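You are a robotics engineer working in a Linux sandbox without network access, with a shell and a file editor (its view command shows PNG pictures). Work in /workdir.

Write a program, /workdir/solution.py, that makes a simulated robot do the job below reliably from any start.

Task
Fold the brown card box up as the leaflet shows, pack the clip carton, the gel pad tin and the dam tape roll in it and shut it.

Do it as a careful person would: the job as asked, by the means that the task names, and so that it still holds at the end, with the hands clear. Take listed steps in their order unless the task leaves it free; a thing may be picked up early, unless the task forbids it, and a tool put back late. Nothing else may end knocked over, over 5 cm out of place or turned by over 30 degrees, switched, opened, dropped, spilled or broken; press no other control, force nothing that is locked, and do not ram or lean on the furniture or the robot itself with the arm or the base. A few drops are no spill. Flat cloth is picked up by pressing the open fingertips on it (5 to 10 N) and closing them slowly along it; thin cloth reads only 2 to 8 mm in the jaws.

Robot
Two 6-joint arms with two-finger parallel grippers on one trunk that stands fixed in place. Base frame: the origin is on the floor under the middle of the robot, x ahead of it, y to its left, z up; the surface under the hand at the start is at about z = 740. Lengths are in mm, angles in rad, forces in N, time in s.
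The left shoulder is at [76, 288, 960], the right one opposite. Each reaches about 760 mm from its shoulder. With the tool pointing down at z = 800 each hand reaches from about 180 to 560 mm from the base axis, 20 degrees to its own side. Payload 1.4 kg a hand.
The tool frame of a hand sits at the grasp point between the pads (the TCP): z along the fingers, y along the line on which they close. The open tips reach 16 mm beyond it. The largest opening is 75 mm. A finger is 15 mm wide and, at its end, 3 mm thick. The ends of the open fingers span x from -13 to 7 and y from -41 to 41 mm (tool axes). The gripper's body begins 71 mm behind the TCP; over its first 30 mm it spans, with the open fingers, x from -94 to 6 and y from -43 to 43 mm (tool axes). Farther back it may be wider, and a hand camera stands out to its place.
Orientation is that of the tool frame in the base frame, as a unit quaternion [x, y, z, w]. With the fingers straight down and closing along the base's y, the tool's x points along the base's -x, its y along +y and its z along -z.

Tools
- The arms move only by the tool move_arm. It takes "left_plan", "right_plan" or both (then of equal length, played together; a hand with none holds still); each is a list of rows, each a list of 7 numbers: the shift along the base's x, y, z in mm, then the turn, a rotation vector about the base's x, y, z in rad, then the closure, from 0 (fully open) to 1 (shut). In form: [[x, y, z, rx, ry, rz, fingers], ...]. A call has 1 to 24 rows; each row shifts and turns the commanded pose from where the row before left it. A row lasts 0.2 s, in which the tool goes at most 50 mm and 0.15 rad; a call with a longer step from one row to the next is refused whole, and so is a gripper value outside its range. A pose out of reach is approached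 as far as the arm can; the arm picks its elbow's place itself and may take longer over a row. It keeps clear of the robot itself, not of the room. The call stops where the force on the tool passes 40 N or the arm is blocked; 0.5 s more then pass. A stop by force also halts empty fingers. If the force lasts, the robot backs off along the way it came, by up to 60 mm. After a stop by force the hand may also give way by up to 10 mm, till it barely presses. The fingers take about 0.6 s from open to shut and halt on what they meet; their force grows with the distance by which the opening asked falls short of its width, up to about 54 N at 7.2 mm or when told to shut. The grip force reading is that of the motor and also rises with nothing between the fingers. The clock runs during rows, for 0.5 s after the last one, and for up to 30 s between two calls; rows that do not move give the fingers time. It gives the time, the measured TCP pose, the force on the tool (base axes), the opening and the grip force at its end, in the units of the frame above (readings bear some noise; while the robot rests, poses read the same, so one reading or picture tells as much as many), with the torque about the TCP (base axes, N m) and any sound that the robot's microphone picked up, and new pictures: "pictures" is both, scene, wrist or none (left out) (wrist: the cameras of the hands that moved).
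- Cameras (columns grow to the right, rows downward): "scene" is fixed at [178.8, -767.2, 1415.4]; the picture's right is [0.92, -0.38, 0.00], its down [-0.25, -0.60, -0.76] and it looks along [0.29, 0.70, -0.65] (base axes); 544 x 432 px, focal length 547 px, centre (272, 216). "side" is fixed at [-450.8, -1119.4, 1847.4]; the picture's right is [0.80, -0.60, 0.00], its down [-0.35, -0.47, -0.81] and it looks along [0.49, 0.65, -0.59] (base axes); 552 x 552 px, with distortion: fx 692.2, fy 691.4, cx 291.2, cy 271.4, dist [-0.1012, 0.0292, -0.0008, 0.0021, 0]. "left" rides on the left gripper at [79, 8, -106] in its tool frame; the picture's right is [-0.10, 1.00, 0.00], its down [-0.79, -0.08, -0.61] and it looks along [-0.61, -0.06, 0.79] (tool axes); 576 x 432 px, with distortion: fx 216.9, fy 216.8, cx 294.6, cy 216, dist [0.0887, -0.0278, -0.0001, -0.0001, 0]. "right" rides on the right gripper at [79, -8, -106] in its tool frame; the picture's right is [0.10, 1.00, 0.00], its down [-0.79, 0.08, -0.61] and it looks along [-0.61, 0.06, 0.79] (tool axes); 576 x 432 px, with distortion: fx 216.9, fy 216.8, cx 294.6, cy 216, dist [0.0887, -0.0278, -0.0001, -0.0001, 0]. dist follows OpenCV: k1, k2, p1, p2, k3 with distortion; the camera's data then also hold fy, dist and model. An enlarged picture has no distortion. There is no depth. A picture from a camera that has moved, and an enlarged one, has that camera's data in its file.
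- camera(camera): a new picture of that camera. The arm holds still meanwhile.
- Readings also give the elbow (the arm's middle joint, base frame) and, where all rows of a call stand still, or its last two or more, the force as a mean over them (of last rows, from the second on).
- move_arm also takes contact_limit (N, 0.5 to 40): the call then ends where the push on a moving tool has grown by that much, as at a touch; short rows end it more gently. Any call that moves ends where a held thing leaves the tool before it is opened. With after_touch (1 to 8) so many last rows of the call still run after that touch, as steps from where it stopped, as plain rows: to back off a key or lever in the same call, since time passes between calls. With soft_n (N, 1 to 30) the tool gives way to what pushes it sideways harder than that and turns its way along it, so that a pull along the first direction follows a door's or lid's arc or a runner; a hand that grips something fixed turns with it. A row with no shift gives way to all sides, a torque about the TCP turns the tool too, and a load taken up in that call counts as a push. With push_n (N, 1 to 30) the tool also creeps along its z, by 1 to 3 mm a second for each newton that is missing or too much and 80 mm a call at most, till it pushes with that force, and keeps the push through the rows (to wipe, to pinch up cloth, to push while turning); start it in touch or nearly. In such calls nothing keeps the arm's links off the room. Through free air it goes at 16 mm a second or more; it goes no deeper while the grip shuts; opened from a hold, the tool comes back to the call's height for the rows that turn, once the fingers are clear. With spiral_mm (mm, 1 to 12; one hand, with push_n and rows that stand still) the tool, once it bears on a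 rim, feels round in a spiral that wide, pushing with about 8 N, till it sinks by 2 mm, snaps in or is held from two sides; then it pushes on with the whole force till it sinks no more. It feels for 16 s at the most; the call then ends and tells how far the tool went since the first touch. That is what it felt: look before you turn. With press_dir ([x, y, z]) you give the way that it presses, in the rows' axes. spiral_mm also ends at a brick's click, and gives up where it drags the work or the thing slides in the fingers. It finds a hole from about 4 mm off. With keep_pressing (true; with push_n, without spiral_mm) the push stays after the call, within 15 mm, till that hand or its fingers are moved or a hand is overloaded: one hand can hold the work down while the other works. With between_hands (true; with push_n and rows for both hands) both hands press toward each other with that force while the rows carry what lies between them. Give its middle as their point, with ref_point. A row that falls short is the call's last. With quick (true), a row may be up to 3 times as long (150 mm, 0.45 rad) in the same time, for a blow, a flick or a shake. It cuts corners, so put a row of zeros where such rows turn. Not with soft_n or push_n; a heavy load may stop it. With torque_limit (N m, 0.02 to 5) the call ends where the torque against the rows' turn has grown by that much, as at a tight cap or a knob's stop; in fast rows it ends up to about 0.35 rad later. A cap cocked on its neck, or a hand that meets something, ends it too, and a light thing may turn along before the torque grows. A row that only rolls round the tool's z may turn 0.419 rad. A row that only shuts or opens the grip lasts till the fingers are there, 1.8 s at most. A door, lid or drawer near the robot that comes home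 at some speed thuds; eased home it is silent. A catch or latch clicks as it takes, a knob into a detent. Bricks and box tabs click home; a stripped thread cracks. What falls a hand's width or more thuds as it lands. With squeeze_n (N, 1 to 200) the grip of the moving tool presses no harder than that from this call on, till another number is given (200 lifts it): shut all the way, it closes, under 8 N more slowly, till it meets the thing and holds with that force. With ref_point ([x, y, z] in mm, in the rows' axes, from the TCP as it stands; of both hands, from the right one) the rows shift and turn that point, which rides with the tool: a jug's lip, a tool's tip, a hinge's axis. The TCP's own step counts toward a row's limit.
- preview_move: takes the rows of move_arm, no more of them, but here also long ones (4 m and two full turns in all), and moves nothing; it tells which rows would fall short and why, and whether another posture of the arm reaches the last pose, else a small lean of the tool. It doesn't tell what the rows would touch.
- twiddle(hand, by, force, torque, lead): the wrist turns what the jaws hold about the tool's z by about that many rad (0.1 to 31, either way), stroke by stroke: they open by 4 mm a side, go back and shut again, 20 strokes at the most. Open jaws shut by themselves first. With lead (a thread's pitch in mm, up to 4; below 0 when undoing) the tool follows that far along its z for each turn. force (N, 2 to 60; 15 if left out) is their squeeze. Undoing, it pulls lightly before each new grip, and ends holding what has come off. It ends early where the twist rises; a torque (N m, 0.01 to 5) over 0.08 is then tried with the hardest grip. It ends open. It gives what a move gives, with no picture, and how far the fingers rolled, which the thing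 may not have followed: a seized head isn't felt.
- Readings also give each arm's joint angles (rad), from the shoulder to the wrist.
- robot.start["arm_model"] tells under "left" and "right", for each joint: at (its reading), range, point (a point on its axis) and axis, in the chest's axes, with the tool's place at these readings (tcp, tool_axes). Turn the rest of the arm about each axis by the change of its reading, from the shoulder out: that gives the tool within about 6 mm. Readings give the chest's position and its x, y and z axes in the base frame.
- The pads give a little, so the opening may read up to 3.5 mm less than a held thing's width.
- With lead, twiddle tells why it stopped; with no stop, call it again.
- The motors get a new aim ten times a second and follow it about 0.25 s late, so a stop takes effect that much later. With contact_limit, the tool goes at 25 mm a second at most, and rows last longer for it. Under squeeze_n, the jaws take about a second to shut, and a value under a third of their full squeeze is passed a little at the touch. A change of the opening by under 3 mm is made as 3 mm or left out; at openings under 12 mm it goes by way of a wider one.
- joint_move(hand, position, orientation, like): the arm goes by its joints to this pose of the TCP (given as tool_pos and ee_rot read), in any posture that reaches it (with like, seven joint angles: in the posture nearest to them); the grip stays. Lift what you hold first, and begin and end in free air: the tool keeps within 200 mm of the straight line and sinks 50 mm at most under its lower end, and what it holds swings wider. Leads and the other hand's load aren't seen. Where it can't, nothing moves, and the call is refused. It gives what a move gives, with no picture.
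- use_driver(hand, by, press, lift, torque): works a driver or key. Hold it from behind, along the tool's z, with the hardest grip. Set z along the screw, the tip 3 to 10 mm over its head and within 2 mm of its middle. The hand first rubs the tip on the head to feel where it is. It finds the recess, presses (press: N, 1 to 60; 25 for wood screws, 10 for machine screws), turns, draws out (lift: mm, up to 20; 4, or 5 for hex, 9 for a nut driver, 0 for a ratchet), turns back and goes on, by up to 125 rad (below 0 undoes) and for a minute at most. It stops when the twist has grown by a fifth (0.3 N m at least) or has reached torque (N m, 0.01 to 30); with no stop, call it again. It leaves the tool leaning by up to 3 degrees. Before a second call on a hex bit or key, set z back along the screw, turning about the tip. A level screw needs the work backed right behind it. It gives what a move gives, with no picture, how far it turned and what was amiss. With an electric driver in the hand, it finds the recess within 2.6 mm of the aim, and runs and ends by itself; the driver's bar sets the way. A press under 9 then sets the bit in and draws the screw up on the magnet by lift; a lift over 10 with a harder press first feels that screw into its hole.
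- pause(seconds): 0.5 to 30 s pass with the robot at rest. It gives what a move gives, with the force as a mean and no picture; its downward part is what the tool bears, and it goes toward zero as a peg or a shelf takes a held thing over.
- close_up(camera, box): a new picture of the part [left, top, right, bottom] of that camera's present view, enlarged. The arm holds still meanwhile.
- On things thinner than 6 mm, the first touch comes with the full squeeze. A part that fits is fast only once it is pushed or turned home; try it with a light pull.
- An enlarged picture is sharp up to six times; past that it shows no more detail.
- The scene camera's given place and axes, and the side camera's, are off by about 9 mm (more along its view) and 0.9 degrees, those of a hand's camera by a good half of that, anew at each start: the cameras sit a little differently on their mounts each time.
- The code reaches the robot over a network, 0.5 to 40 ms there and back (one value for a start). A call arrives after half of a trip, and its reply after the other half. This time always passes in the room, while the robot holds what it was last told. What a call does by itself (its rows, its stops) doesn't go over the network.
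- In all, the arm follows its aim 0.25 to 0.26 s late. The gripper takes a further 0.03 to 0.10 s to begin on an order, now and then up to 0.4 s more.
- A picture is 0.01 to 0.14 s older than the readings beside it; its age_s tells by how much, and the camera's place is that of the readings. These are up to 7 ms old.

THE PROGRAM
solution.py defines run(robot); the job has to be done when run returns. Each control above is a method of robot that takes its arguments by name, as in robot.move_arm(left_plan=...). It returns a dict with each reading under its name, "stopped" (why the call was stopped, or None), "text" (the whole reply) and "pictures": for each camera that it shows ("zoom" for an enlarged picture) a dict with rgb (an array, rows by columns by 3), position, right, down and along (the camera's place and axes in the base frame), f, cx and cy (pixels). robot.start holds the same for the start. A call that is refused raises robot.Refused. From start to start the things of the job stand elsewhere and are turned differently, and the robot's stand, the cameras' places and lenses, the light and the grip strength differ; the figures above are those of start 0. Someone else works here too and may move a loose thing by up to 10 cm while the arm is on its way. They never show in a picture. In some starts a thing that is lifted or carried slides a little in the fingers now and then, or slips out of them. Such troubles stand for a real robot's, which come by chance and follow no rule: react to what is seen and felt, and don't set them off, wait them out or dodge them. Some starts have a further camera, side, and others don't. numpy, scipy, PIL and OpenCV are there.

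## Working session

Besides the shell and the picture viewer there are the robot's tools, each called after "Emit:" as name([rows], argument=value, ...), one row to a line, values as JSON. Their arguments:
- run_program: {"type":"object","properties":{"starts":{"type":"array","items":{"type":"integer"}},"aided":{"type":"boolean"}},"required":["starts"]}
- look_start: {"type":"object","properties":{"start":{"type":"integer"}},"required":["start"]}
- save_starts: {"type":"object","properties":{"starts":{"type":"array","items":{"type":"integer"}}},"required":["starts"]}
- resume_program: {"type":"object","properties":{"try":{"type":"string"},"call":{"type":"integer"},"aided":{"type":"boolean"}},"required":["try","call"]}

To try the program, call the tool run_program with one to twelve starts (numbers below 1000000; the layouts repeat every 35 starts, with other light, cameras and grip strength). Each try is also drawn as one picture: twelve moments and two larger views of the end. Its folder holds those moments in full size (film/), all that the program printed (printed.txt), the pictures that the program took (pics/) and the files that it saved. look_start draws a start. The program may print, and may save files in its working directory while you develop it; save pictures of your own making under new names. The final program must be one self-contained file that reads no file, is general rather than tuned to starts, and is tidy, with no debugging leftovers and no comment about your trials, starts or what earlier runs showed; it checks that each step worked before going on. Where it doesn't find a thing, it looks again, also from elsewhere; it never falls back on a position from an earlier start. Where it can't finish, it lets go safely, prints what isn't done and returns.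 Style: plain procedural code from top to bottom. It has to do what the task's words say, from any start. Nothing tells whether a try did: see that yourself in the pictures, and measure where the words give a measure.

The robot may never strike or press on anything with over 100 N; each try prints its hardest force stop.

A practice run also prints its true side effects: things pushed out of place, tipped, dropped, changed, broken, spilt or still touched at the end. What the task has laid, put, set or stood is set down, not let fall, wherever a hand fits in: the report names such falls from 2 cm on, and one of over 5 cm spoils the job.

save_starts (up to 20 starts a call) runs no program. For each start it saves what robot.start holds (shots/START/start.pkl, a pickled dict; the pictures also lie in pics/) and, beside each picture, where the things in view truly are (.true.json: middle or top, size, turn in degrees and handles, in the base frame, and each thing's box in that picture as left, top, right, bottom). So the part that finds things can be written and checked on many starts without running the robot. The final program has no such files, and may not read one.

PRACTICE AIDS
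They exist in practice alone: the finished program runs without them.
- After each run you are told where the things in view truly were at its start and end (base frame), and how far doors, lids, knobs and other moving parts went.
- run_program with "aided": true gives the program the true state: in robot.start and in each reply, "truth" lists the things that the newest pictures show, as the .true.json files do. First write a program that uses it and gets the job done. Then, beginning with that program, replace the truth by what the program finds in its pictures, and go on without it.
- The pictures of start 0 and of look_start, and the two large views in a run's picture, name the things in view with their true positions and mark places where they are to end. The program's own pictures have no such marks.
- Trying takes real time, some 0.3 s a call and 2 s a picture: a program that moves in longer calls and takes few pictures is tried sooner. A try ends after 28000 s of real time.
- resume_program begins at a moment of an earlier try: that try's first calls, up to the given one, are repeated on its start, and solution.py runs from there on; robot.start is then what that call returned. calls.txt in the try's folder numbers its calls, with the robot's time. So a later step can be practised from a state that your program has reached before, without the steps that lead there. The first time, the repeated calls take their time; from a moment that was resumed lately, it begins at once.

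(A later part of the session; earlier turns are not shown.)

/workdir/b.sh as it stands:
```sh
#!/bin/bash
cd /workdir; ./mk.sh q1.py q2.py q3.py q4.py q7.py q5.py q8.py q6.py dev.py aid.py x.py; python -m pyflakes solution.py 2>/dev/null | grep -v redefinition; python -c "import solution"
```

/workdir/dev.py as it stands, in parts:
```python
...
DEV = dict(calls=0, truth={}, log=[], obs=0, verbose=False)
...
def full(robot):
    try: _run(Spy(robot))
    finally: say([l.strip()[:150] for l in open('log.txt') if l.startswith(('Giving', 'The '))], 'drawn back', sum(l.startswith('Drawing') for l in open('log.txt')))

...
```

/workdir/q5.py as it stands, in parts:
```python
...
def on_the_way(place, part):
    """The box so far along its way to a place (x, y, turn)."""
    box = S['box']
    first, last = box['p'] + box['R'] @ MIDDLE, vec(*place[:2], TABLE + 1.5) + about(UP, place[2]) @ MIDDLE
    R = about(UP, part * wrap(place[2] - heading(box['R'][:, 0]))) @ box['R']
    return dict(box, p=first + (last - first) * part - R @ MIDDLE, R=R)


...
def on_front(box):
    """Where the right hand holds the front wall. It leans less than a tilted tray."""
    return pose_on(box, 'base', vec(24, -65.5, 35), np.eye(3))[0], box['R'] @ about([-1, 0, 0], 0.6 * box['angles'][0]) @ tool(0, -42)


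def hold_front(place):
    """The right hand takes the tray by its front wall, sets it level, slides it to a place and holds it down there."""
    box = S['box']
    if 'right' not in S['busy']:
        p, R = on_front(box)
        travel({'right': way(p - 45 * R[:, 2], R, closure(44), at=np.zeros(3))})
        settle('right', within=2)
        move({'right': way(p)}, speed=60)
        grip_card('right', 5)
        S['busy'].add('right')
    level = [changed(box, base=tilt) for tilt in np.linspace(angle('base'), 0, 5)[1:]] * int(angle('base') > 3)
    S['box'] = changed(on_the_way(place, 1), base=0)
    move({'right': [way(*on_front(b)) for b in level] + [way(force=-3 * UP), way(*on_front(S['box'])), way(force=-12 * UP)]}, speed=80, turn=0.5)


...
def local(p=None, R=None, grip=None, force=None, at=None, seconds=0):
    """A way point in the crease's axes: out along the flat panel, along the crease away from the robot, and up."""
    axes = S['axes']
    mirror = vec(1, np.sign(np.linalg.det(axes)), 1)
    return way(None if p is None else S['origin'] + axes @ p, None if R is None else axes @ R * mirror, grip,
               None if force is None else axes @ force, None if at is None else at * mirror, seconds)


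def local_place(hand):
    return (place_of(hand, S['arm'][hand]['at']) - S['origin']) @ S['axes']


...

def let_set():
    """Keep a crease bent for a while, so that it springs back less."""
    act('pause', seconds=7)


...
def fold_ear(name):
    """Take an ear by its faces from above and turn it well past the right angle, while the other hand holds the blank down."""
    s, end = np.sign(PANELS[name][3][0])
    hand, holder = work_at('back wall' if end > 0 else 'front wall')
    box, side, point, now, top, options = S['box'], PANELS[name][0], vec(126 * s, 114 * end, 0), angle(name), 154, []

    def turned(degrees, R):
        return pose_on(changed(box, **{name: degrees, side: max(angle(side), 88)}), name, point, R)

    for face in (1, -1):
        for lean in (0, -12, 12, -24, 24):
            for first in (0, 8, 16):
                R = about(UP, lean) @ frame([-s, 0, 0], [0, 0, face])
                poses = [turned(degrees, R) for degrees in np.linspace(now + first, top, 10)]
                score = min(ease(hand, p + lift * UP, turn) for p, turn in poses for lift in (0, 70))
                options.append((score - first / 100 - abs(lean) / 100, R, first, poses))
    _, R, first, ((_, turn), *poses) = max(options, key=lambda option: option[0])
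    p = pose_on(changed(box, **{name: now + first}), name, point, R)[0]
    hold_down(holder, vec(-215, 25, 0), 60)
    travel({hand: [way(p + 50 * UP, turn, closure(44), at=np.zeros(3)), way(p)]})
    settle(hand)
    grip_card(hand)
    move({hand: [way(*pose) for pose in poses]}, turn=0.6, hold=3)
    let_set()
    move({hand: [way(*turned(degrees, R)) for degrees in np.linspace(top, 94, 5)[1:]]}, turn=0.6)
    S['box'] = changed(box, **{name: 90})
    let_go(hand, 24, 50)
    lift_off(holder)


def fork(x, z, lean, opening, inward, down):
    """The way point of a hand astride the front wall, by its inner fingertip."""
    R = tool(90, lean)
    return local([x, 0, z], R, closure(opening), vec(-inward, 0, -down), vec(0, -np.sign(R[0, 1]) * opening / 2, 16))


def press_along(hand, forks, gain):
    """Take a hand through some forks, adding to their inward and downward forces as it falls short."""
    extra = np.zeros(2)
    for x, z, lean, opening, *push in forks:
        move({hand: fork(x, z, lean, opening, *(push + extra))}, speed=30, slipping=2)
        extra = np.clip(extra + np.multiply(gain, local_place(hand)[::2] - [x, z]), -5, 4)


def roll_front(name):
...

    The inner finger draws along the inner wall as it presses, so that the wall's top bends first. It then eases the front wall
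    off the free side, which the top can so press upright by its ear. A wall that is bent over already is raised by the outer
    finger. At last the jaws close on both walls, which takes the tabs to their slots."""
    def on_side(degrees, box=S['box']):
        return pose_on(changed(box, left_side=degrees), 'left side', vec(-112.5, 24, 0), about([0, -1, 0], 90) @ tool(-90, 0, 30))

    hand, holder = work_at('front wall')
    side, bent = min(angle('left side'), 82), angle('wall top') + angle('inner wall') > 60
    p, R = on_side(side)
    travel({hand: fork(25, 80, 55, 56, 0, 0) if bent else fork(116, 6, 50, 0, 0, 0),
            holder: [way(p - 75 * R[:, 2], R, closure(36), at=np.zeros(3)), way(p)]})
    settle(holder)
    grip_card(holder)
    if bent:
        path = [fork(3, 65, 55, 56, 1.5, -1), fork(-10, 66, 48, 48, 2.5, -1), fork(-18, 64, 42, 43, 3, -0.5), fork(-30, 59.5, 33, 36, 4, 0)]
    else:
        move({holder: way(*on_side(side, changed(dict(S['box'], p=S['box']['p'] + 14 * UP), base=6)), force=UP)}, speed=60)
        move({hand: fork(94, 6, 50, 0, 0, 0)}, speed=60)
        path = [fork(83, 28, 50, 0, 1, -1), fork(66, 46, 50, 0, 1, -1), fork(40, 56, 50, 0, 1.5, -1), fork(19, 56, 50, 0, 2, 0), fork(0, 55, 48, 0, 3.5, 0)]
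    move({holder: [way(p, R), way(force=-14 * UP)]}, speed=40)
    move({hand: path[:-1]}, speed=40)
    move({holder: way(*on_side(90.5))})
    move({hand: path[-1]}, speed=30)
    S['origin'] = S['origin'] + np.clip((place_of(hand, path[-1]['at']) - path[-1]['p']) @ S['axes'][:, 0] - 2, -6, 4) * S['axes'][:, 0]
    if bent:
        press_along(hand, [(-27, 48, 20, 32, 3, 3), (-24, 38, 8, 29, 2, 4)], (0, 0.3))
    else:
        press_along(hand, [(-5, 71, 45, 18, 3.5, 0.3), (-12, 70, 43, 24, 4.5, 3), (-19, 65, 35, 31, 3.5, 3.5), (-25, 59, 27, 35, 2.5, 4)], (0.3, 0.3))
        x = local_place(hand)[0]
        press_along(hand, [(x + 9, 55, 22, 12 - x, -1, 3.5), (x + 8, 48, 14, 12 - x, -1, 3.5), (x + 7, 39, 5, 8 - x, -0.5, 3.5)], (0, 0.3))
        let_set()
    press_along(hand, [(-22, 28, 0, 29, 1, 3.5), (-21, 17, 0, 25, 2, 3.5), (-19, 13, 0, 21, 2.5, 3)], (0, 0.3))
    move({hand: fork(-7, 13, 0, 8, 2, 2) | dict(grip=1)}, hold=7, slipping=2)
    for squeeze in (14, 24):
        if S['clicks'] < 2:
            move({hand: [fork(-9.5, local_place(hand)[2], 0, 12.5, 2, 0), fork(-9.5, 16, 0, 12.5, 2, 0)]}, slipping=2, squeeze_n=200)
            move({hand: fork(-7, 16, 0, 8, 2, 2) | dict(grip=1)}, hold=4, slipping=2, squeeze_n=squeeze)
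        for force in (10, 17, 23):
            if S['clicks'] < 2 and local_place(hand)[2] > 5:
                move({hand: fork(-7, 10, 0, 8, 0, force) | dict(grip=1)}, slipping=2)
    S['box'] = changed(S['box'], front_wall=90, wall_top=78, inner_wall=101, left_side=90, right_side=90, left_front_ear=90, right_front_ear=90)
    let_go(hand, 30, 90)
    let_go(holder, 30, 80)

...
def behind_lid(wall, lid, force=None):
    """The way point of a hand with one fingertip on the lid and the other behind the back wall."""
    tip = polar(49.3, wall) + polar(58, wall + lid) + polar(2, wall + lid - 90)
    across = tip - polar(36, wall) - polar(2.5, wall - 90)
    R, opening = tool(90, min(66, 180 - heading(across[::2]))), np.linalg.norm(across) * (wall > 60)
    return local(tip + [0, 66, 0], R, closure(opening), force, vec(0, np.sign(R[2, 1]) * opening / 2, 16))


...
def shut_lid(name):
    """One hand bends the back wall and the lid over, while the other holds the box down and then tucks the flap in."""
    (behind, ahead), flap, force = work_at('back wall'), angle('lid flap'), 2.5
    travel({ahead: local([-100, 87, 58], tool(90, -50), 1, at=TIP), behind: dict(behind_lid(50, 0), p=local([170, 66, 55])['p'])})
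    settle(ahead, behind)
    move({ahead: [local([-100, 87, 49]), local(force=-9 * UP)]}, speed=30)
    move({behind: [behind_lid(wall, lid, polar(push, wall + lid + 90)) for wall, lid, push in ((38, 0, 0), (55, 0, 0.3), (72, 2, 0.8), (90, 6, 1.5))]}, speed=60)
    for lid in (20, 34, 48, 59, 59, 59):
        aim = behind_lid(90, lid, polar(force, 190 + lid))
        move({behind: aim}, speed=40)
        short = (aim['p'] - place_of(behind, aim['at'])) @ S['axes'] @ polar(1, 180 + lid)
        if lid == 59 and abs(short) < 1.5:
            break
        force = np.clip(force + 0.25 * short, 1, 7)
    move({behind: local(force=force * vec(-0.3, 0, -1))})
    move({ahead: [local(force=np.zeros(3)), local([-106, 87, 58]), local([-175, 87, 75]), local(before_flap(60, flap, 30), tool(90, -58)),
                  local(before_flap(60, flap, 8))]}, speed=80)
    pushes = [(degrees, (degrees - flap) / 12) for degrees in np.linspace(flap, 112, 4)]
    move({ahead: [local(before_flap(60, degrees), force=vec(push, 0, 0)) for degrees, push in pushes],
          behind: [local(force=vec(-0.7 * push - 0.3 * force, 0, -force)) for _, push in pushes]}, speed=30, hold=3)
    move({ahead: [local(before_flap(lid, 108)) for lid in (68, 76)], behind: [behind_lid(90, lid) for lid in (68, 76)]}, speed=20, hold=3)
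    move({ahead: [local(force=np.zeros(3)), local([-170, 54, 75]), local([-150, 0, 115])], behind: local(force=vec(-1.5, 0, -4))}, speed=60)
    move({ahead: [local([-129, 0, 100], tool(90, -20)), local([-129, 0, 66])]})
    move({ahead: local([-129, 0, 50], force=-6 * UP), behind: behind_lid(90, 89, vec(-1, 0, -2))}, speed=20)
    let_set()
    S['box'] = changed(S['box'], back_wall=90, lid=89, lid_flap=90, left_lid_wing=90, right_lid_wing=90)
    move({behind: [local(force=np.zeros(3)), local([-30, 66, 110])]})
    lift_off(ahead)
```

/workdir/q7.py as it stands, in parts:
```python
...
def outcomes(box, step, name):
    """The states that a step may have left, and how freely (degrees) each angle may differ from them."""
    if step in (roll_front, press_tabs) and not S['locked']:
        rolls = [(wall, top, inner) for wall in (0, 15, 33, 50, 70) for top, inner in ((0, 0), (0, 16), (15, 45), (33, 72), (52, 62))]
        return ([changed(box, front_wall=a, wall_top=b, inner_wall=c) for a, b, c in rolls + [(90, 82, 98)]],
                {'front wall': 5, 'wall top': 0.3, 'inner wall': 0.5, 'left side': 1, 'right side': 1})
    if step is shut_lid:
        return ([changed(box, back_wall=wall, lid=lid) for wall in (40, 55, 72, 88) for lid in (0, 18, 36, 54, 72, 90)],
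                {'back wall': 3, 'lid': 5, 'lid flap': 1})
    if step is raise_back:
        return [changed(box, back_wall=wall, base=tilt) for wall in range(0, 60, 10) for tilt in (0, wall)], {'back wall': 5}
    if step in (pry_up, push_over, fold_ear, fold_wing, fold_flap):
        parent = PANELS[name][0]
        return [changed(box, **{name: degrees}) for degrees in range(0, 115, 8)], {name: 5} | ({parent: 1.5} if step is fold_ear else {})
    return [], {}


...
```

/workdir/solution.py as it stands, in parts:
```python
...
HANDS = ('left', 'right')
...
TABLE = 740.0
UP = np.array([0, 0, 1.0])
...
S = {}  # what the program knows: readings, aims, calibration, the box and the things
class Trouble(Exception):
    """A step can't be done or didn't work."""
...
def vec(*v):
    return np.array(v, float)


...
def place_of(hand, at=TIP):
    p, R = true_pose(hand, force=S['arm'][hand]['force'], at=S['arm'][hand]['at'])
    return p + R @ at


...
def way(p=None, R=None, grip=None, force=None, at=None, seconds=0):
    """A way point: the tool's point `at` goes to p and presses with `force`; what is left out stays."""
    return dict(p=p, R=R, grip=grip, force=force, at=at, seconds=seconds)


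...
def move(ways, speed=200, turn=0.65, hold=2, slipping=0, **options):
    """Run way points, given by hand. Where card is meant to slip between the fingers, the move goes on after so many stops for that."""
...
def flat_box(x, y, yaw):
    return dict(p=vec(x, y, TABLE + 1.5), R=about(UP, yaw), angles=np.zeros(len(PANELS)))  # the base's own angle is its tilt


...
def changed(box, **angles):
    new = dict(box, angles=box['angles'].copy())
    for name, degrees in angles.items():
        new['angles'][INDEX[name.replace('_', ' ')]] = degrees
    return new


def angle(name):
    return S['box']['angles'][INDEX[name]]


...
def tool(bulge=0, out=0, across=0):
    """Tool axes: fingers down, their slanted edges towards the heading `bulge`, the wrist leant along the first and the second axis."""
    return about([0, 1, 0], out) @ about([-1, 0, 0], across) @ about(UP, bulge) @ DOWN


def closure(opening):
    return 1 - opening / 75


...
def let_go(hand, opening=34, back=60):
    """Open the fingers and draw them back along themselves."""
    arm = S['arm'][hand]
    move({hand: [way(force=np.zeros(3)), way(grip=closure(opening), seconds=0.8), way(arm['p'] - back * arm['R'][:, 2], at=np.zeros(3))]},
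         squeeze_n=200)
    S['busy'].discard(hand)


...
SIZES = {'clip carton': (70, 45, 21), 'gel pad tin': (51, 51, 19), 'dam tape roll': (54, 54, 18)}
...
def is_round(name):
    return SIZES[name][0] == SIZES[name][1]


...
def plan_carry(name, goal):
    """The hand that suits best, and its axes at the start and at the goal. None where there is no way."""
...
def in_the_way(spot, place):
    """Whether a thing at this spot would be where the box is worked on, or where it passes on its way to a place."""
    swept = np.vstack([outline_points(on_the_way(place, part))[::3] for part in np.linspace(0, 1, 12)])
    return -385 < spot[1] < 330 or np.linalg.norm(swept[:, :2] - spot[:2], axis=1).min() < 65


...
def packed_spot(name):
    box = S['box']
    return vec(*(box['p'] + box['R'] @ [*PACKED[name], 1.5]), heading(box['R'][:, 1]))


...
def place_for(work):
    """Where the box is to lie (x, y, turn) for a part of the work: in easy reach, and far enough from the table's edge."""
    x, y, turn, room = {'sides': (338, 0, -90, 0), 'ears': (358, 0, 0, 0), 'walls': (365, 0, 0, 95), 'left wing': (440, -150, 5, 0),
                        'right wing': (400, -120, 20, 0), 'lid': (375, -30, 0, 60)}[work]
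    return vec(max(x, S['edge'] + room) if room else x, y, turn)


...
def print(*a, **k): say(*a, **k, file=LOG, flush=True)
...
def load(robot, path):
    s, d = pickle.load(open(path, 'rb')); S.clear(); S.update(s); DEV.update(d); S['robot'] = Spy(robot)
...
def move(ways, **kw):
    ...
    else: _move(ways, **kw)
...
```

```bash
cd /workdir; python - <<'EOF'
s=open('q5.py').read()
s=s.replace("fork(116, 6, 50, 0, 0, 0),","fork(118, 13, 50, 0, 0, 0),").replace("fork(94, 6, 50, 0, 0, 0)","fork(94, 13, 50, 0, 0, 0)")
s=s.replace("fork(83, 28, 50, 0, 1, -1), fork(66, 46, 50, 0, 1, -1), fork(40, 56, 50, 0, 1.5, -1), fork(19, 56, 50, 0, 2, 0), fork(0, 55, 48, 0, 3.5, 0)]",
            "fork(83, 30, 50, 0, 1, -1), fork(66, 48, 50, 0, 1, -1), fork(42, 61, 50, 0, 1.5, -1), fork(21, 65, 50, 0, 2, -0.5), fork(0, 64, 48, 0, 3.5, 0)]")
old=s[s.index("        press_along(hand, [(x + 9, 55"):s.index("        if S['clicks'] < 2:\n")]
new='''        press_along(hand, [(x + 9, 55, 22, 12 - x, -1, 3.5), (x + 8, 48, 17, 12 - x, -1, 3.5), (x + 7, 39, 14, 9 - x, -0.5, 3.5)], (0, 0.3))
        let_set()
    press_along(hand, [(-22, 28, 14, 29, 1, 3.5), (-21, 18, 10, 25, 2, 3.5), (-19, 13, 0, 21, 2.5, 3)], (0, 0.3))
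    if local_place(hand)[2] > 28:
        raise Trouble('the inner wall did not go down')
    move({hand: fork(-7, 13, 0, 8, 2, 2) | dict(grip=1)}, hold=7, slipping=2)
    if S['reply'][hand + '_width'] < 5:
        raise Trouble('the jaws did not get both walls')
    for squeeze in (18, 24, 24):
'''
s=s.replace(old,new)
s=s.replace("[(-27, 48, 20, 32, 3, 3), (-24, 38, 8, 29, 2, 4)]","[(-27, 48, 22, 32, 3, 3), (-24, 38, 16, 30, 2, 4)]")
s=s.replace('''    S['box'] = changed(on_the_way(place, 1), base=0)
    move({'right': [way(*on_front(b)) for b in level] + [way(force=-3 * UP), way(*on_front(S['box'])), way(force=-12 * UP)]}, speed=80, turn=0.5)
''','''    S['box'] = changed(on_the_way(place, 1), base=0, back_wall=angle('back wall') - 5 * bool(level))
    move({'right': [way(*on_front(b)) for b in level] + [way(force=-3 * UP), way(*on_front(S['box'])), way(force=-12 * UP)]}, speed=80, turn=0.5)
    follow_holder()


def follow_holder():
    """The tray is where the hand that holds it has got to."""
    S['box'] = dict(S['box'], p=S['box']['p'] + (place_of('right', np.zeros(3)) - on_front(S['box'])[0]) * [1, 1, 0])
''')
s=s.replace('''turn=0.6)
    let_go('left', 30)


def fold_flap''','''turn=0.6)
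    let_go('left', 30)
    follow_holder()


def fold_flap''')
old=s[s.index("    move({ahead: [local([-129, 0, 100]"):s.index("    let_set()\n    S['box'] = changed(S['box'], back_wall=90, lid=89")]
new='''    move({ahead: local([-124, 0, 100], tool(90), closure(16))})
    move({ahead: local([-124, 0, 66])}, speed=80)
    move({ahead: local([-124, 0, 50], force=-6 * UP), behind: behind_lid(90, 89, vec(-1, 0, -2))}, speed=20)
    for force in (10, 14):
        if local_place(ahead)[2] > 52:
            move({ahead: way(force=-force * UP)})
'''
s=s.replace(old,new)
s=s.replace("back_wall=90, lid=89, lid_flap=90","back_wall=88, lid=92, lid_flap=88")
open('q5.py','w').write(s)
s=open('q7.py').read()
s=s.replace("((0, 0), (0, 16), (15, 45), (33, 72), (52, 62))","((0, 0), (10, 2), (57, 2), (15, 45), (33, 72), (56, 62))")
open('q7.py','w').write(s)
s=open('q5.py').read()
s=s.replace("angle('wall top') + angle('inner wall') > 60","angle('wall top') + angle('inner wall') > 45")
open('q5.py','w').write(s)
EOF
./b.sh; cat > t23.py <<'EOF'
import pickle,numpy as np,time,json,glob,sys
import solution as M
from solution import *
rng=np.random.default_rng(int(sys.argv[1]))
st,d=pickle.load(open('runs/085_start35/ck_385.pkl','rb')); S.update(st); lidbox=S['box']
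S['cal']={h:np.zeros(17) for h in HANDS}
EDGES=dict(zip(range(23),[176,180,176,212,324,310,284,290,300,220,164,244,172,212,316,188,184,220,140,232,232,290,188]))
for n in range(int(sys.argv[1]),23,2):
    T={}
    for f in glob.glob(f'shots/{n}/pics/*.true.json'):
        for t in json.load(open(f))['things']: T[t['name']]=t
    S['edge']=EDGES[n]; b=T['brown card box']; out=[]
    for name in SIZES:
        if name not in T: out.append(name+' ?'); continue
        spot=vec(*T[name]['centre'][:2],TABLE,T[name]['yaw']); S['things']={name:spot}; t=time.time()
        S['box']=flat_box(*b['centre'][:2],b['yaw']); way_=in_the_way(spot,place_for('sides'))
        if way_: ok=plan_carry(name,vec(420,410*np.sign(spot[1]) if spot[1]<0 else 350,TABLE,np.nan))
        else: S['box']=lidbox; ok=plan_carry(name,packed_spot(name))
        out.append(f"{spot[0]:.0f},{spot[1]:.0f}"+(f",{spot[3]:.0f}" if not is_round(name) else '')+('*' if way_ else '')+('' if ok else ' FAIL')+(f' {time.time()-t:.0f}s' if time.time()-t>3 else ''))
    print(n,' | '.join(out),flush=True)
EOF
python t23.py 0 > o0.txt & python t23.py 1 > o1.txt; wait; cat o0.txt o1.txt | sort -n
```

```text
Traceback (most recent call last):
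  File "/workdir/t23.py", line 17, in <module>
    if way_: ok=plan_carry(name,vec(420,410*np.sign(spot[1]) if spot[1]<0 else 350,TABLE,np.nan))
                ~~~~~~~~~~^^^^^^^^^^^^^^^^^^^^^^^^^^^^^^^^^^^^^^^^^^^^^^^^^^^^^^^^^^^^^^^^^^^^^^^
  File "/workdir/solution.py", line 1577, in plan_carry
    firsts = holds_at(hand, name, spot, lean, SIZES[name][1] + 16, points)
  File "/workdir/solution.py", line 1545, in holds_at
    options.append((min(reach, clearance(p, R, opening, points) / 6), turn, R))
                               ~~~~~~~~~^^^^^^^^^^^^^^^^^^^^^^^
  File "/workdir/solution.py", line 662, in clearance
    return min(finger.min(), body.min(), camera.min())
               ~~~~~~~~~~^^
ValueError: zero-size array to reduction operation minimum which has no identity
Traceback (most recent call last):
  File "/workdir/t23.py", line 17, in <module>
    if way_: ok=plan_carry(name,vec(420,410*np.sign(spot[1]) if spot[1]<0 else 350,TABLE,np.nan))
                ~~~~~~~~~~^^^^^^^^^^^^^^^^^^^^^^^^^^^^^^^^^^^^^^^^^^^^^^^^^^^^^^^^^^^^^^^^^^^^^^^
  File "/workdir/solution.py", line 1577, in plan_carry
    firsts = holds_at(hand, name, spot, lean, SIZES[name][1] + 16, points)
  File "/workdir/solution.py", line 1545, in holds_at
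    options.append((min(reach, clearance(p, R, opening, points) / 6), turn, R))
                               ~~~~~~~~~^^^^^^^^^^^^^^^^^^^^^^^
  File "/workdir/solution.py", line 662, in clearance
    return min(finger.min(), body.min(), camera.min())
               ~~~~~~~~~~^^
ValueError: zero-size array to reduction operation minimum which has no identity
```

```bash
cd /workdir; sed -i "s/S\['things'\]={name:spot}/S['things']={n_:vec(900,0,740,0) for n_ in SIZES}|{name:spot}/" t23.py; python t23.py 0 > o0.txt & python t23.py 1 > o1.txt; wait; cat o0.txt o1.txt | sort -n
```

```text
Traceback (most recent call last):
  File "/workdir/t23.py", line 20, in <module>
    print(n,' | '.join(out),flush=True)
    ~~~~~^^^^^^^^^^^^^^^^^^^^^^^^^^^^^^
  File "/workdir/solution.py", line 1808, in print
    def print(*a, **k): say(*a, **k, file=LOG, flush=True)
                        ~~~^^^^^^^^^^^^^^^^^^^^^^^^^^^^^^^
TypeError: print() got multiple values for keyword argument 'flush'
Traceback (most recent call last):
  File "/workdir/t23.py", line 20, in <module>
    print(n,' | '.join(out),flush=True)
    ~~~~~^^^^^^^^^^^^^^^^^^^^^^^^^^^^^^
  File "/workdir/solution.py", line 1808, in print
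    def print(*a, **k): say(*a, **k, file=LOG, flush=True)
                        ~~~^^^^^^^^^^^^^^^^^^^^^^^^^^^^^^^
TypeError: print() got multiple values for keyword argument 'flush'
```

```bash
cd /workdir; sed -i "s/,flush=True//" t23.py; python t23.py 0 > o0.txt & python t23.py 1 > o1.txt; wait; cat o0.txt o1.txt | sort -n
```

```text
0 290,75,175* | 468,-421 | 348,253*
1 336,-298,6* | 553,-365* | 309,32*
2 284,-246,-103* | 396,-265* | 381,395
3 367,-286,-19* | 457,-133* | 415,521
4 474,-180,127* | 388,-222* | 564,239*
5 648,-156,-27* | 537,-195* | 524,415
6 419,-306,60* | 429,-201* | 456,244*
7 501,-139,42* | 424,-242* | 474,362
8 456,-155,-144* | 574,-188* | 463,340
9 362,-280,-78* | 541,-247* | 461,353
10 276,-170,13* | 395,-113* | 415,322*
11 511,-243,-114* | 402,-232* | 304,317*
12 433,-305,31* | 323,-341* | 405,160*
13 330,-236,161* | 520,-215* | 468,349*
14 472,-173,-13* | 486,-73* | 595,521
15 259,-199,-35* | 375,-267* | 257,340
16 301,-193,-133* | 235,-85* | 433,307*
17 494,-256,-28* | 508,-153* | 376,270*
18 225,-287,121* | 321,-286* | 230,146* 3s
19 331,-407,138 | 306,-292* | 437,249*
20 305,-404,161 | 504,-468 | 602,73*
21 464,-298,-149* | 451,-403 | 440,94*
22 273,-229,147* | 437,-264* | 388,196*
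```

```bash
cd /workdir; cat >> dev.py <<'EOF'
_hold_down = hold_down
def hold_down(hand, *a): _hold_down(hand, *a); r = S['reply']; print('   hold', hand, r[hand + '_ft_force'], round(local_place(hand)[2], 1))
EOF
cat > x.py <<'EOF'
def run(robot):
    DEV['verbose']=['press_along','roll_front','shut_lid']
    full(robot)
EOF
./b.sh
```

```text
(no output)
```

Emit:
run_program(starts=[15,16,17,18,19,20,21,22,49,72], aided=true)

```text
start 15: the program ran to its end; ended at 1220 s after 456 calls; force stops 1, the hardest at 40 N; side effects: none; picture: runs/086_start15/film.png
truly, at the start (base frame, mm): brown card box middle [396.0, 35.0, 741.0], turned -13.0 degrees; clip carton middle [259.0, -199.0, 750.0], turned -35.0 degrees; brown card box inside top [396.0, 37.0, 743.0], turned -13.0 degrees; gel pad tin middle [375.0, -267.0, 749.0], turned 139.0 degrees; dam tape roll middle [257.0, 340.0, 749.0], turned -87.0 degrees; brown card box left back ear middle [309.0, 151.0, 741.0], turned to 0.0 degrees (shut 90.0, open 0.0); brown card box back wall middle [417.0, 127.0, 741.0], turned to -0.0 degrees (shut 90.0, open 0.0); brown card box left lid wing middle [340.0, 239.0, 741.0], turned to 0.0 degrees (shut 90.0, open 0.0); brown card box lid middle [437.0, 213.0, 741.0], turned to -0.0 degrees (shut 90.0, open 0.0); brown card box left side middle [287.0, 61.0, 741.0], turned to -0.0 degrees (shut 90.0, open 0.0); brown card box lid flap middle [456.0, 295.0, 741.0], turned to 0.0 degrees (shut 90.0, open 0.0); brown card box right back ear middle [525.0, 101.0, 741.0], turned to 0.0 degrees (shut 90.0, open 0.0); brown card box right lid wing middle [536.0, 193.0, 741.0], turned to 0.0 degrees (shut 90.0, open 0.0); brown card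 box inner wall middle [362.0, -110.0, 741.0], turned to 0.0 degrees (shut 90.0, open 0.0); brown card box wall top middle [368.0, -83.0, 741.0], turned to -0.0 degrees (shut 90.0, open 0.0); brown card box right side middle [504.0, 10.0, 741.0], turned to -0.0 degrees (shut 90.0, open 0.0)
truly, at the end (base frame, mm): brown card box middle [375.0, -27.0, 741.0], turned -1.0 degrees; clip carton middle [420.0, -27.0, 753.0], turned 89.0 degrees; gel pad tin middle [364.0, -2.0, 752.0], turned 95.0 degrees; dam tape roll middle [330.0, -43.0, 752.0], turned -102.0 degrees; brown card box left front ear middle [316.0, -92.0, 766.0], turned to 89.6 degrees (shut 90.0, open 0.0); brown card box wall top middle [374.0, -93.0, 791.0], turned to 89.5 degrees (shut 90.0, open 0.0); brown card box front wall middle [373.0, -97.0, 766.0], turned to 89.4 degrees (shut 90.0, open 0.0); brown card box inner wall middle [374.0, -90.0, 766.0], turned to 89.7 degrees (shut 90.0, open 0.0); brown card box lid flap middle [374.0, -85.0, 770.0], turned to 86.9 degrees (shut 90.0, open 0.0); brown card box right front ear middle [431.0, -95.0, 766.0], turned to 89.6 degrees (shut 90.0, open 0.0); brown card box left back ear middle [317.0, 40.0, 766.0], turned to 89.4 degrees (shut 90.0, open 0.0); brown card box left side middle [288.0, -25.0, 766.0], turned to 89.3 degrees (shut 90.0, open 0.0); brown card box left lid wing middle [293.0, -21.0, 772.0], turned to 88.4 degrees (shut 90.0, open 0.0); brown card box back wall middle [377.0, 43.0, 766.0], turned to 87.4 degrees (shut 90.0, open 0.0); brown card box lid middle [375.0, -20.0, 790.0], turned to 92.7 degrees (shut 90.0, open 0.0); brown card box right back ear middle [436.0, 37.0, 766.0], turned to 89.4 degrees (shut 90.0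, open 0.0)
truly, parts that move: brown card box left back ear turns from 90 (shut) to 0 (open) degrees: 0 at the start, -10.8 to 153.9 on the way, 89.4 at the end; brown card box back wall turns from 90 (shut) to 0 (open) degrees: -0 at the start, -0.6 to 90.5 on the way, 87.4 at the end; brown card box left lid wing turns from 90 (shut) to 0 (open) degrees: 0 at the start, 0 to 150.1 on the way, 88.4 at the end; brown card box lid turns from 90 (shut) to 0 (open) degrees: -0 at the start, -0.6 to 92.7 on the way, 92.7 at the end; brown card box left side turns from 90 (shut) to 0 (open) degrees: -0 at the start, -0 to 139.8 on the way, 89.3 at the end; brown card box lid flap turns from 90 (shut) to 0 (open) degrees: 0 at the start, -16.5 to 115.6 on the way, 86.9 at the end; brown card box right back ear turns from 90 (shut) to 0 (open) degrees: 0 at the start, -10.9 to 153.3 on the way, 89.4 at the end; brown card box right lid wing turns from 90 (shut) to 0 (open) degrees: 0 at the start, 0 to 151.7 on the way, 89.3 at the end
['The box is folded, packed and shut.'] drawn back 1

start 16: the program ran to its end; ended at 1215 s after 455 calls; force stops 0; side effects: none; picture: runs/086_start16/film.png
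truly, at the start (base frame, mm): brown card box middle [349.0, 143.0, 741.0], turned 40.0 degrees; clip carton middle [301.0, -193.0, 750.0], turned -133.0 degrees; brown card box inside top [348.0, 145.0, 743.0], turned 40.0 degrees; gel pad tin middle [235.0, -85.0, 749.0], turned 164.0 degrees; dam tape roll middle [433.0, 307.0, 749.0], turned 164.0 degrees; brown card box back wall middle [288.0, 215.0, 741.0], turned to -0.0 degrees (shut 90.0, open 0.0); brown card box right back ear middle [373.0, 286.0, 741.0], turned to 0.0 degrees (shut 90.0, open 0.0); brown card box lid middle [231.0, 282.0, 741.0], turned to -0.0 degrees (shut 90.0, open 0.0); brown card box left front ear middle [326.0, -1.0, 741.0], turned to -0.0 degrees (shut 90.0, open 0.0); brown card box right lid wing middle [305.0, 349.0, 741.0], turned to 0.0 degrees (shut 90.0, open 0.0); brown card box right side middle [433.0, 216.0, 741.0], turned to 0.0 degrees (shut 90.0, open 0.0); brown card box left back ear middle [204.0, 142.0, 741.0], turned to 0.0 degrees (shut 90.0, open 0.0); brown card box left lid wing middle [152.0, 219.0, 741.0], turned to 0.0 degrees (shut 90.0, open 0.0); brown card box lid flap middle [176.0, 346.0, 741.0], turned to 0.0 degrees (shut 90.0, open 0.0); brown card box inner wall middle [446.0, 30.0, 741.0], turned to -0.0 degrees (shut 90.0, open 0.0); brown card box left side middle [264.0, 71.0, 741.0], turned to -0.0 degrees (shut 90.0, open 0.0)
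truly, at the end (base frame, mm): brown card box middle [393.0, -27.0, 741.0], turned -1.0 degrees; clip carton middle [440.0, -28.0, 753.0], turned -90.0 degrees; brown card box inside top [393.0, -26.0, 743.0], turned -1.0 degrees; gel pad tin middle [387.0, -4.0, 752.0], turned 164.0 degrees; dam tape roll middle [344.0, -49.0, 752.0], turned 164.0 degrees; brown card box left front ear middle [335.0, -92.0, 766.0], turned to 89.6 degrees (shut 90.0, open 0.0); brown card box wall top middle [393.0, -93.0, 791.0], turned to 87.2 degrees (shut 90.0, open 0.0); brown card box front wall middle [393.0, -97.0, 766.0], turned to 89.4 degrees (shut 90.0, open 0.0); brown card box inner wall middle [393.0, -89.0, 767.0], turned to 92.0 degrees (shut 90.0, open 0.0); brown card box lid flap middle [393.0, -85.0, 769.0], turned to 86.6 degrees (shut 90.0, open 0.0); brown card box right front ear middle [450.0, -94.0, 766.0], turned to 89.6 degrees (shut 90.0, open 0.0); brown card box left back ear middle [335.0, 39.0, 766.0], turned to 89.4 degrees (shut 90.0, open 0.0); brown card box left side middle [307.0, -26.0, 766.0], turned to 90.2 degrees (shut 90.0, open 0.0); brown card box back wall middle [394.0, 43.0, 766.0], turned to 87.4 degrees (shut 90.0, open 0.0); brown card box left lid wing middle [311.0, -22.0, 772.0], turned to 88.5 degrees (shut 90.0, open 0.0); brown card box lid middle [393.0, -20.0, 790.0], turned to 93.1 degrees (shut 90.0, open 0.0)
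truly, parts that move: brown card box back wall turns from 90 (shut) to 0 (open) degrees: -0 at the start, -1.4 to 90.5 on the way, 87.4 at the end; brown card box right back ear turns from 90 (shut) to 0 (open) degrees: 0 at the start, -10.6 to 153.7 on the way, 89.5 at the end; brown card box lid turns from 90 (shut) to 0 (open) degrees: -0 at the start, -0.8 to 93.1 on the way, 93.1 at the end; brown card box left front ear turns from 90 (shut) to 0 (open) degrees: -0 at the start, -10.4 to 153.7 on the way, 89.6 at the end; brown card box right lid wing turns from 90 (shut) to 0 (open) degrees: 0 at the start, 0 to 150.8 on the way, 88.6 at the end; brown card box right side turns from 90 (shut) to 0 (open) degrees: 0 at the start, -0.1 to 139.7 on the way, 89.3 at the end; brown card box left back ear turns from 90 (shut) to 0 (open) degrees: 0 at the start, -10.4 to 154.2 on the way, 89.4 at the end; brown card box left lid wing turns from 90 (shut) to 0 (open) degrees: 0 at the start, 0 to 150.2 on the way, 88.5 at the end
['The box is folded, packed and shut.'] drawn back 1

start 17: the program ran to its end; ended at 1223 s after 459 calls; force stops 1, the hardest at 40 N; side effects: none; picture: runs/086_start17/film.png
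truly, at the start (base frame, mm): brown card box middle [334.0, 4.0, 741.0], turned -71.0 degrees; clip carton middle [494.0, -256.0, 750.0], turned -28.0 degrees; brown card box inside top [336.0, 5.0, 743.0], turned -71.0 degrees; gel pad tin middle [508.0, -153.0, 749.0], turned -114.0 degrees; dam tape roll middle [376.0, 270.0, 749.0], turned 173.0 degrees; brown card box left side middle [298.0, 109.0, 741.0], turned to 0.0 degrees (shut 90.0, open 0.0); brown card box right side middle [371.0, -101.0, 741.0], turned to -0.0 degrees (shut 90.0, open 0.0); brown card box left back ear middle [386.0, 140.0, 741.0], turned to 0.0 degrees (shut 90.0, open 0.0); brown card box right front ear middle [281.0, -132.0, 741.0], turned to -0.0 degrees (shut 90.0, open 0.0); brown card box left front ear middle [208.0, 78.0, 741.0], turned to -0.0 degrees (shut 90.0, open 0.0); brown card box right back ear middle [459.0, -70.0, 741.0], turned to 0.0 degrees (shut 90.0, open 0.0); brown card box back wall middle [423.0, 35.0, 741.0], turned to -0.0 degrees (shut 90.0, open 0.0); brown card box left lid wing middle [477.0, 160.0, 741.0], turned to 0.0 degrees (shut 90.0, open 0.0); brown card box front wall middle [246.0, -26.0, 741.0], turned to -0.0 degrees (shut 90.0, open 0.0); brown card box wall top middle [220.0, -36.0, 741.0], turned to -0.0 degrees (shut 90.0, open 0.0); brown card box inner wall middle [194.0, -45.0, 741.0], turned to -0.0 degrees (shut 90.0, open 0.0)
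truly, at the end (base frame, mm): brown card box middle [388.0, -28.0, 741.0], turned -1.0 degrees; clip carton middle [432.0, -26.0, 753.0], turned 89.0 degrees; brown card box inside top [388.0, -26.0, 743.0], turned -1.0 degrees; gel pad tin middle [379.0, -7.0, 752.0], turned -69.0 degrees; dam tape roll middle [339.0, -47.0, 752.0], turned 174.0 degrees; brown card box left front ear middle [330.0, -93.0, 766.0], turned to 89.6 degrees (shut 90.0, open 0.0); brown card box wall top middle [387.0, -94.0, 791.0], turned to 86.7 degrees (shut 90.0, open 0.0); brown card box front wall middle [387.0, -97.0, 766.0], turned to 89.4 degrees (shut 90.0, open 0.0); brown card box inner wall middle [387.0, -90.0, 767.0], turned to 92.5 degrees (shut 90.0, open 0.0); brown card box lid flap middle [387.0, -86.0, 771.0], turned to 87.1 degrees (shut 90.0, open 0.0); brown card box right front ear middle [445.0, -94.0, 766.0], turned to 89.6 degrees (shut 90.0, open 0.0); brown card box left back ear middle [329.0, 39.0, 766.0], turned to 89.5 degrees (shut 90.0, open 0.0); brown card box back wall middle [389.0, 42.0, 766.0], turned to 87.4 degrees (shut 90.0, open 0.0); brown card box left side middle [301.0, -27.0, 766.0], turned to 89.2 degrees (shut 90.0, open 0.0); brown card box left lid wing middle [306.0, -23.0, 772.0], turned to 88.4 degrees (shut 90.0, open 0.0); brown card box lid middle [388.0, -21.0, 791.0], turned to 92.5 degrees (shut 90.0, open 0.0)
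truly, parts that move: brown card box left side turns from 90 (shut) to 0 (open) degrees: 0 at the start, 0 to 139.4 on the way, 89.2 at the end; brown card box right side turns from 90 (shut) to 0 (open) degrees: -0 at the start, -0 to 140.3 on the way, 89.2 at the end; brown card box left back ear turns from 90 (shut) to 0 (open) degrees: 0 at the start, -10 to 153.5 on the way, 89.5 at the end; brown card box right front ear turns from 90 (shut) to 0 (open) degrees: -0 at the start, -11.9 to 153.3 on the way, 89.6 at the end; brown card box left front ear turns from 90 (shut) to 0 (open) degrees: -0 at the start, -10 to 153.4 on the way, 89.6 at the end; brown card box right back ear turns from 90 (shut) to 0 (open) degrees: 0 at the start, -11.9 to 153.7 on the way, 89.5 at the end; brown card box back wall turns from 90 (shut) to 0 (open) degrees: -0 at the start, -1.7 to 90.5 on the way, 87.4 at the end; brown card box left lid wing turns from 90 (shut) to 0 (open) degrees: 0 at the start, 0 to 149.4 on the way, 88.4 at the end
['The box is folded, packed and shut.'] drawn back 1

start 18: the program ran to its end; ended at 1157 s after 421 calls; force stops 1, the hardest at 40 N; side effects: none; picture: runs/086_start18/film.png
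truly, at the start (base frame, mm): brown card box middle [344.0, -63.0, 741.0], turned -92.0 degrees; clip carton middle [225.0, -287.0, 750.0], turned 121.0 degrees; brown card box inside top [346.0, -63.0, 743.0], turned -92.0 degrees; gel pad tin middle [321.0, -286.0, 749.0], turned -89.0 degrees; dam tape roll middle [230.0, 146.0, 749.0], turned -112.0 degrees; brown card box left front ear middle [253.0, 51.0, 741.0], turned to -0.0 degrees (shut 90.0, open 0.0); brown card box front wall middle [250.0, -60.0, 741.0], turned to -0.0 degrees (shut 90.0, open 0.0); brown card box wall top middle [222.0, -59.0, 741.0], turned to -0.0 degrees (shut 90.0, open 0.0); brown card box left side middle [348.0, 48.0, 741.0], turned to 0.0 degrees (shut 90.0, open 0.0); brown card box inner wall middle [195.0, -58.0, 741.0], turned to -0.0 degrees (shut 90.0, open 0.0); brown card box right front ear middle [245.0, -171.0, 741.0], turned to -0.0 degrees (shut 90.0, open 0.0); brown card box right side middle [340.0, -174.0, 741.0], turned to 0.0 degrees (shut 90.0, open 0.0); brown card box left back ear middle [441.0, 45.0, 741.0], turned to 0.0 degrees (shut 90.0, open 0.0); brown card box right back ear middle [434.0, -177.0, 741.0], turned to 0.0 degrees (shut 90.0, open 0.0); brown card box back wall middle [438.0, -66.0, 741.0], turned to -0.0 degrees (shut 90.0, open 0.0); brown card box left lid wing middle [532.0, 31.0, 741.0], turned to 0.0 degrees (shut 90.0, open 0.0)
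truly, at the end (base frame, mm): brown card box middle [386.0, -33.0, 741.0], turned -2.0 degrees; clip carton middle [432.0, -32.0, 753.0], turned 86.0 degrees; brown card box inside top [386.0, -32.0, 743.0], turned -2.0 degrees; dam tape roll middle [338.0, -49.0, 752.0], turned -112.0 degrees; brown card box wall top middle [383.0, -99.0, 791.0], turned to 89.5 degrees (shut 90.0, open 0.0); brown card box left front ear middle [326.0, -97.0, 766.0], turned to 89.6 degrees (shut 90.0, open 0.0); brown card box front wall middle [383.0, -103.0, 766.0], turned to 89.4 degrees (shut 90.0, open 0.0); brown card box inner wall middle [383.0, -96.0, 766.0], turned to 89.6 degrees (shut 90.0, open 0.0); brown card box lid flap middle [384.0, -91.0, 770.0], turned to 86.8 degrees (shut 90.0, open 0.0); brown card box right front ear middle [441.0, -101.0, 766.0], turned to 89.6 degrees (shut 90.0, open 0.0); brown card box left back ear middle [330.0, 35.0, 766.0], turned to 89.5 degrees (shut 90.0, open 0.0); brown card box left side middle [300.0, -30.0, 766.0], turned to 90.5 degrees (shut 90.0, open 0.0); brown card box left lid wing middle [304.0, -26.0, 772.0], turned to 88.6 degrees (shut 90.0, open 0.0); brown card box back wall middle [389.0, 37.0, 766.0], turned to 87.4 degrees (shut 90.0, open 0.0); brown card box lid middle [386.0, -26.0, 790.0], turned to 92.8 degrees (shut 90.0, open 0.0); brown card box right back ear middle [448.0, 30.0, 766.0], turned to 89.4 degrees (shut 90.0, open 0.0)
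truly, parts that move: brown card box left front ear turns from 90 (shut) to 0 (open) degrees: -0 at the start, -9.2 to 153.6 on the way, 89.6 at the end; brown card box front wall turns from 90 (shut) to 0 (open) degrees: -0 at the start, -1.6 to 90.9 on the way, 89.4 at the end; brown card box wall top turns from 90 (shut) to 0 (open) degrees: -0 at the start, -0.4 to 97.9 on the way, 89.5 at the end; brown card box left side turns from 90 (shut) to 0 (open) degrees: 0 at the start, 0 to 139 on the way, 90.5 at the end; brown card box inner wall turns from 90 (shut) to 0 (open) degrees: -0 at the start, -0 to 109.9 on the way, 89.6 at the end; brown card box right front ear turns from 90 (shut) to 0 (open) degrees: -0 at the start, -9.3 to 154.8 on the way, 89.6 at the end; brown card box right side turns from 90 (shut) to 0 (open) degrees: 0 at the start, 0 to 139 on the way, 89.3 at the end; brown card box left back ear turns from 90 (shut) to 0 (open) degrees: 0 at the start, -9.2 to 154.3 on the way, 89.5 at the end
['The box is folded, packed and shut.'] drawn back 1

start 19: the program ran to its end; ended at 1175 s after 433 calls; force stops 1, the hardest at 40 N; side effects: none; picture: runs/086_start19/film.png
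truly, at the start (base frame, mm): brown card box middle [461.0, 2.0, 741.0], turned -178.0 degrees; clip carton middle [331.0, -407.0, 750.0], turned 138.0 degrees; brown card box inside top [461.0, 0.0, 743.0], turned -178.0 degrees; gel pad tin middle [306.0, -292.0, 749.0], turned 158.0 degrees; dam tape roll middle [437.0, 249.0, 749.0], turned -169.0 degrees; brown card box right front ear middle [347.0, 92.0, 741.0], turned to -0.0 degrees (shut 90.0, open 0.0); brown card box right lid wing middle [368.0, -187.0, 741.0], turned to 0.0 degrees (shut 90.0, open 0.0); brown card box right side middle [350.0, -2.0, 741.0], turned to -0.0 degrees (shut 90.0, open 0.0); brown card box lid flap middle [471.0, -264.0, 741.0], turned to 0.0 degrees (shut 90.0, open 0.0); brown card box lid middle [468.0, -180.0, 741.0], turned to -0.0 degrees (shut 90.0, open 0.0); brown card box front wall middle [458.0, 95.0, 741.0], turned to -0.0 degrees (shut 90.0, open 0.0); brown card box wall top middle [457.0, 123.0, 741.0], turned to -0.0 degrees (shut 90.0, open 0.0); brown card box right back ear middle [354.0, -96.0, 741.0], turned to 0.0 degrees (shut 90.0, open 0.0); brown card box inner wall middle [456.0, 151.0, 741.0], turned to 0.0 degrees (shut 90.0, open 0.0); brown card box back wall middle [465.0, -92.0, 741.0], turned to -0.0 degrees (shut 90.0, open 0.0); brown card box left lid wing middle [569.0, -180.0, 741.0], turned to 0.0 degrees (shut 90.0, open 0.0)
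truly, at the end (base frame, mm): brown card box middle [376.0, -27.0, 741.0], turned -2.0 degrees; clip carton middle [424.0, -29.0, 753.0], turned -92.0 degrees; brown card box inside top [376.0, -26.0, 743.0], turned -2.0 degrees; gel pad tin middle [370.0, -2.0, 752.0], turned 158.0 degrees; dam tape roll middle [327.0, -44.0, 752.0], turned -167.0 degrees; brown card box wall top middle [374.0, -93.0, 790.0], turned to 90.6 degrees (shut 90.0, open 0.0); brown card box left front ear middle [317.0, -92.0, 766.0], turned to 89.6 degrees (shut 90.0, open 0.0); brown card box front wall middle [374.0, -97.0, 766.0], turned to 89.4 degrees (shut 90.0, open 0.0); brown card box inner wall middle [374.0, -89.0, 766.0], turned to 88.6 degrees (shut 90.0, open 0.0); brown card box lid flap middle [374.0, -85.0, 768.0], turned to 86.1 degrees (shut 90.0, open 0.0); brown card box right front ear middle [431.0, -95.0, 766.0], turned to 89.6 degrees (shut 90.0, open 0.0); brown card box left back ear middle [319.0, 40.0, 766.0], turned to 89.5 degrees (shut 90.0, open 0.0); brown card box left side middle [290.0, -25.0, 766.0], turned to 90.6 degrees (shut 90.0, open 0.0); brown card box back wall middle [378.0, 43.0, 766.0], turned to 87.5 degrees (shut 90.0, open 0.0); brown card box left lid wing middle [293.0, -20.0, 771.0], turned to 88.7 degrees (shut 90.0, open 0.0); brown card box lid middle [376.0, -20.0, 789.0], turned to 93.6 degrees (shut 90.0, open 0.0)
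truly, parts that move: brown card box right front ear turns from 90 (shut) to 0 (open) degrees: -0 at the start, -9.1 to 154 on the way, 89.6 at the end; brown card box right lid wing turns from 90 (shut) to 0 (open) degrees: 0 at the start, 0 to 150.5 on the way, 88.5 at the end; brown card box right side turns from 90 (shut) to 0 (open) degrees: -0 at the start, -0 to 138.9 on the way, 89.4 at the end; brown card box lid flap turns from 90 (shut) to 0 (open) degrees: 0 at the start, -16.5 to 115.3 on the way, 86.1 at the end; brown card box lid turns from 90 (shut) to 0 (open) degrees: -0 at the start, -2.7 to 93.6 on the way, 93.6 at the end; brown card box front wall turns from 90 (shut) to 0 (open) degrees: -0 at the start, -1.8 to 90.9 on the way, 89.4 at the end; brown card box wall top turns from 90 (shut) to 0 (open) degrees: -0 at the start, -0.4 to 98.4 on the way, 90.6 at the end; brown card box right back ear turns from 90 (shut) to 0 (open) degrees: 0 at the start, -9 to 154.4 on the way, 89.4 at the end
['The box is folded, packed and shut.'] drawn back 1

start 20: the program ran to its end; ended at 1220 s after 445 calls; force stops 1, the hardest at 40 N; side effects: none; picture: runs/086_start20/film.png
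truly, at the start (base frame, mm): brown card box middle [537.0, -155.0, 741.0], turned 106.0 degrees; clip carton middle [305.0, -404.0, 750.0], turned 161.0 degrees; brown card box inside top [535.0, -155.0, 743.0], turned 106.0 degrees; gel pad tin middle [504.0, -468.0, 749.0], turned -153.0 degrees; dam tape roll middle [602.0, 73.0, 749.0], turned 151.0 degrees; brown card box right lid wing middle [331.0, -111.0, 741.0], turned to 0.0 degrees (shut 90.0, open 0.0); brown card box lid flap middle [281.0, -230.0, 741.0], turned to 0.0 degrees (shut 90.0, open 0.0); brown card box left lid wing middle [387.0, -303.0, 741.0], turned to 0.0 degrees (shut 90.0, open 0.0); brown card box lid middle [362.0, -206.0, 741.0], turned to -0.0 degrees (shut 90.0, open 0.0); brown card box right back ear middle [416.0, -75.0, 741.0], turned to 0.0 degrees (shut 90.0, open 0.0); brown card box left back ear middle [479.0, -287.0, 741.0], turned to 0.0 degrees (shut 90.0, open 0.0); brown card box back wall middle [447.0, -181.0, 741.0], turned to -0.0 degrees (shut 90.0, open 0.0); brown card box right side middle [505.0, -48.0, 741.0], turned to -0.0 degrees (shut 90.0, open 0.0); brown card box left side middle [568.0, -261.0, 741.0], turned to -0.0 degrees (shut 90.0, open 0.0); brown card box right front ear middle [596.0, -21.0, 741.0], turned to -0.0 degrees (shut 90.0, open 0.0); brown card box left front ear middle [659.0, -234.0, 741.0], turned to -0.0 degrees (shut 90.0, open 0.0)
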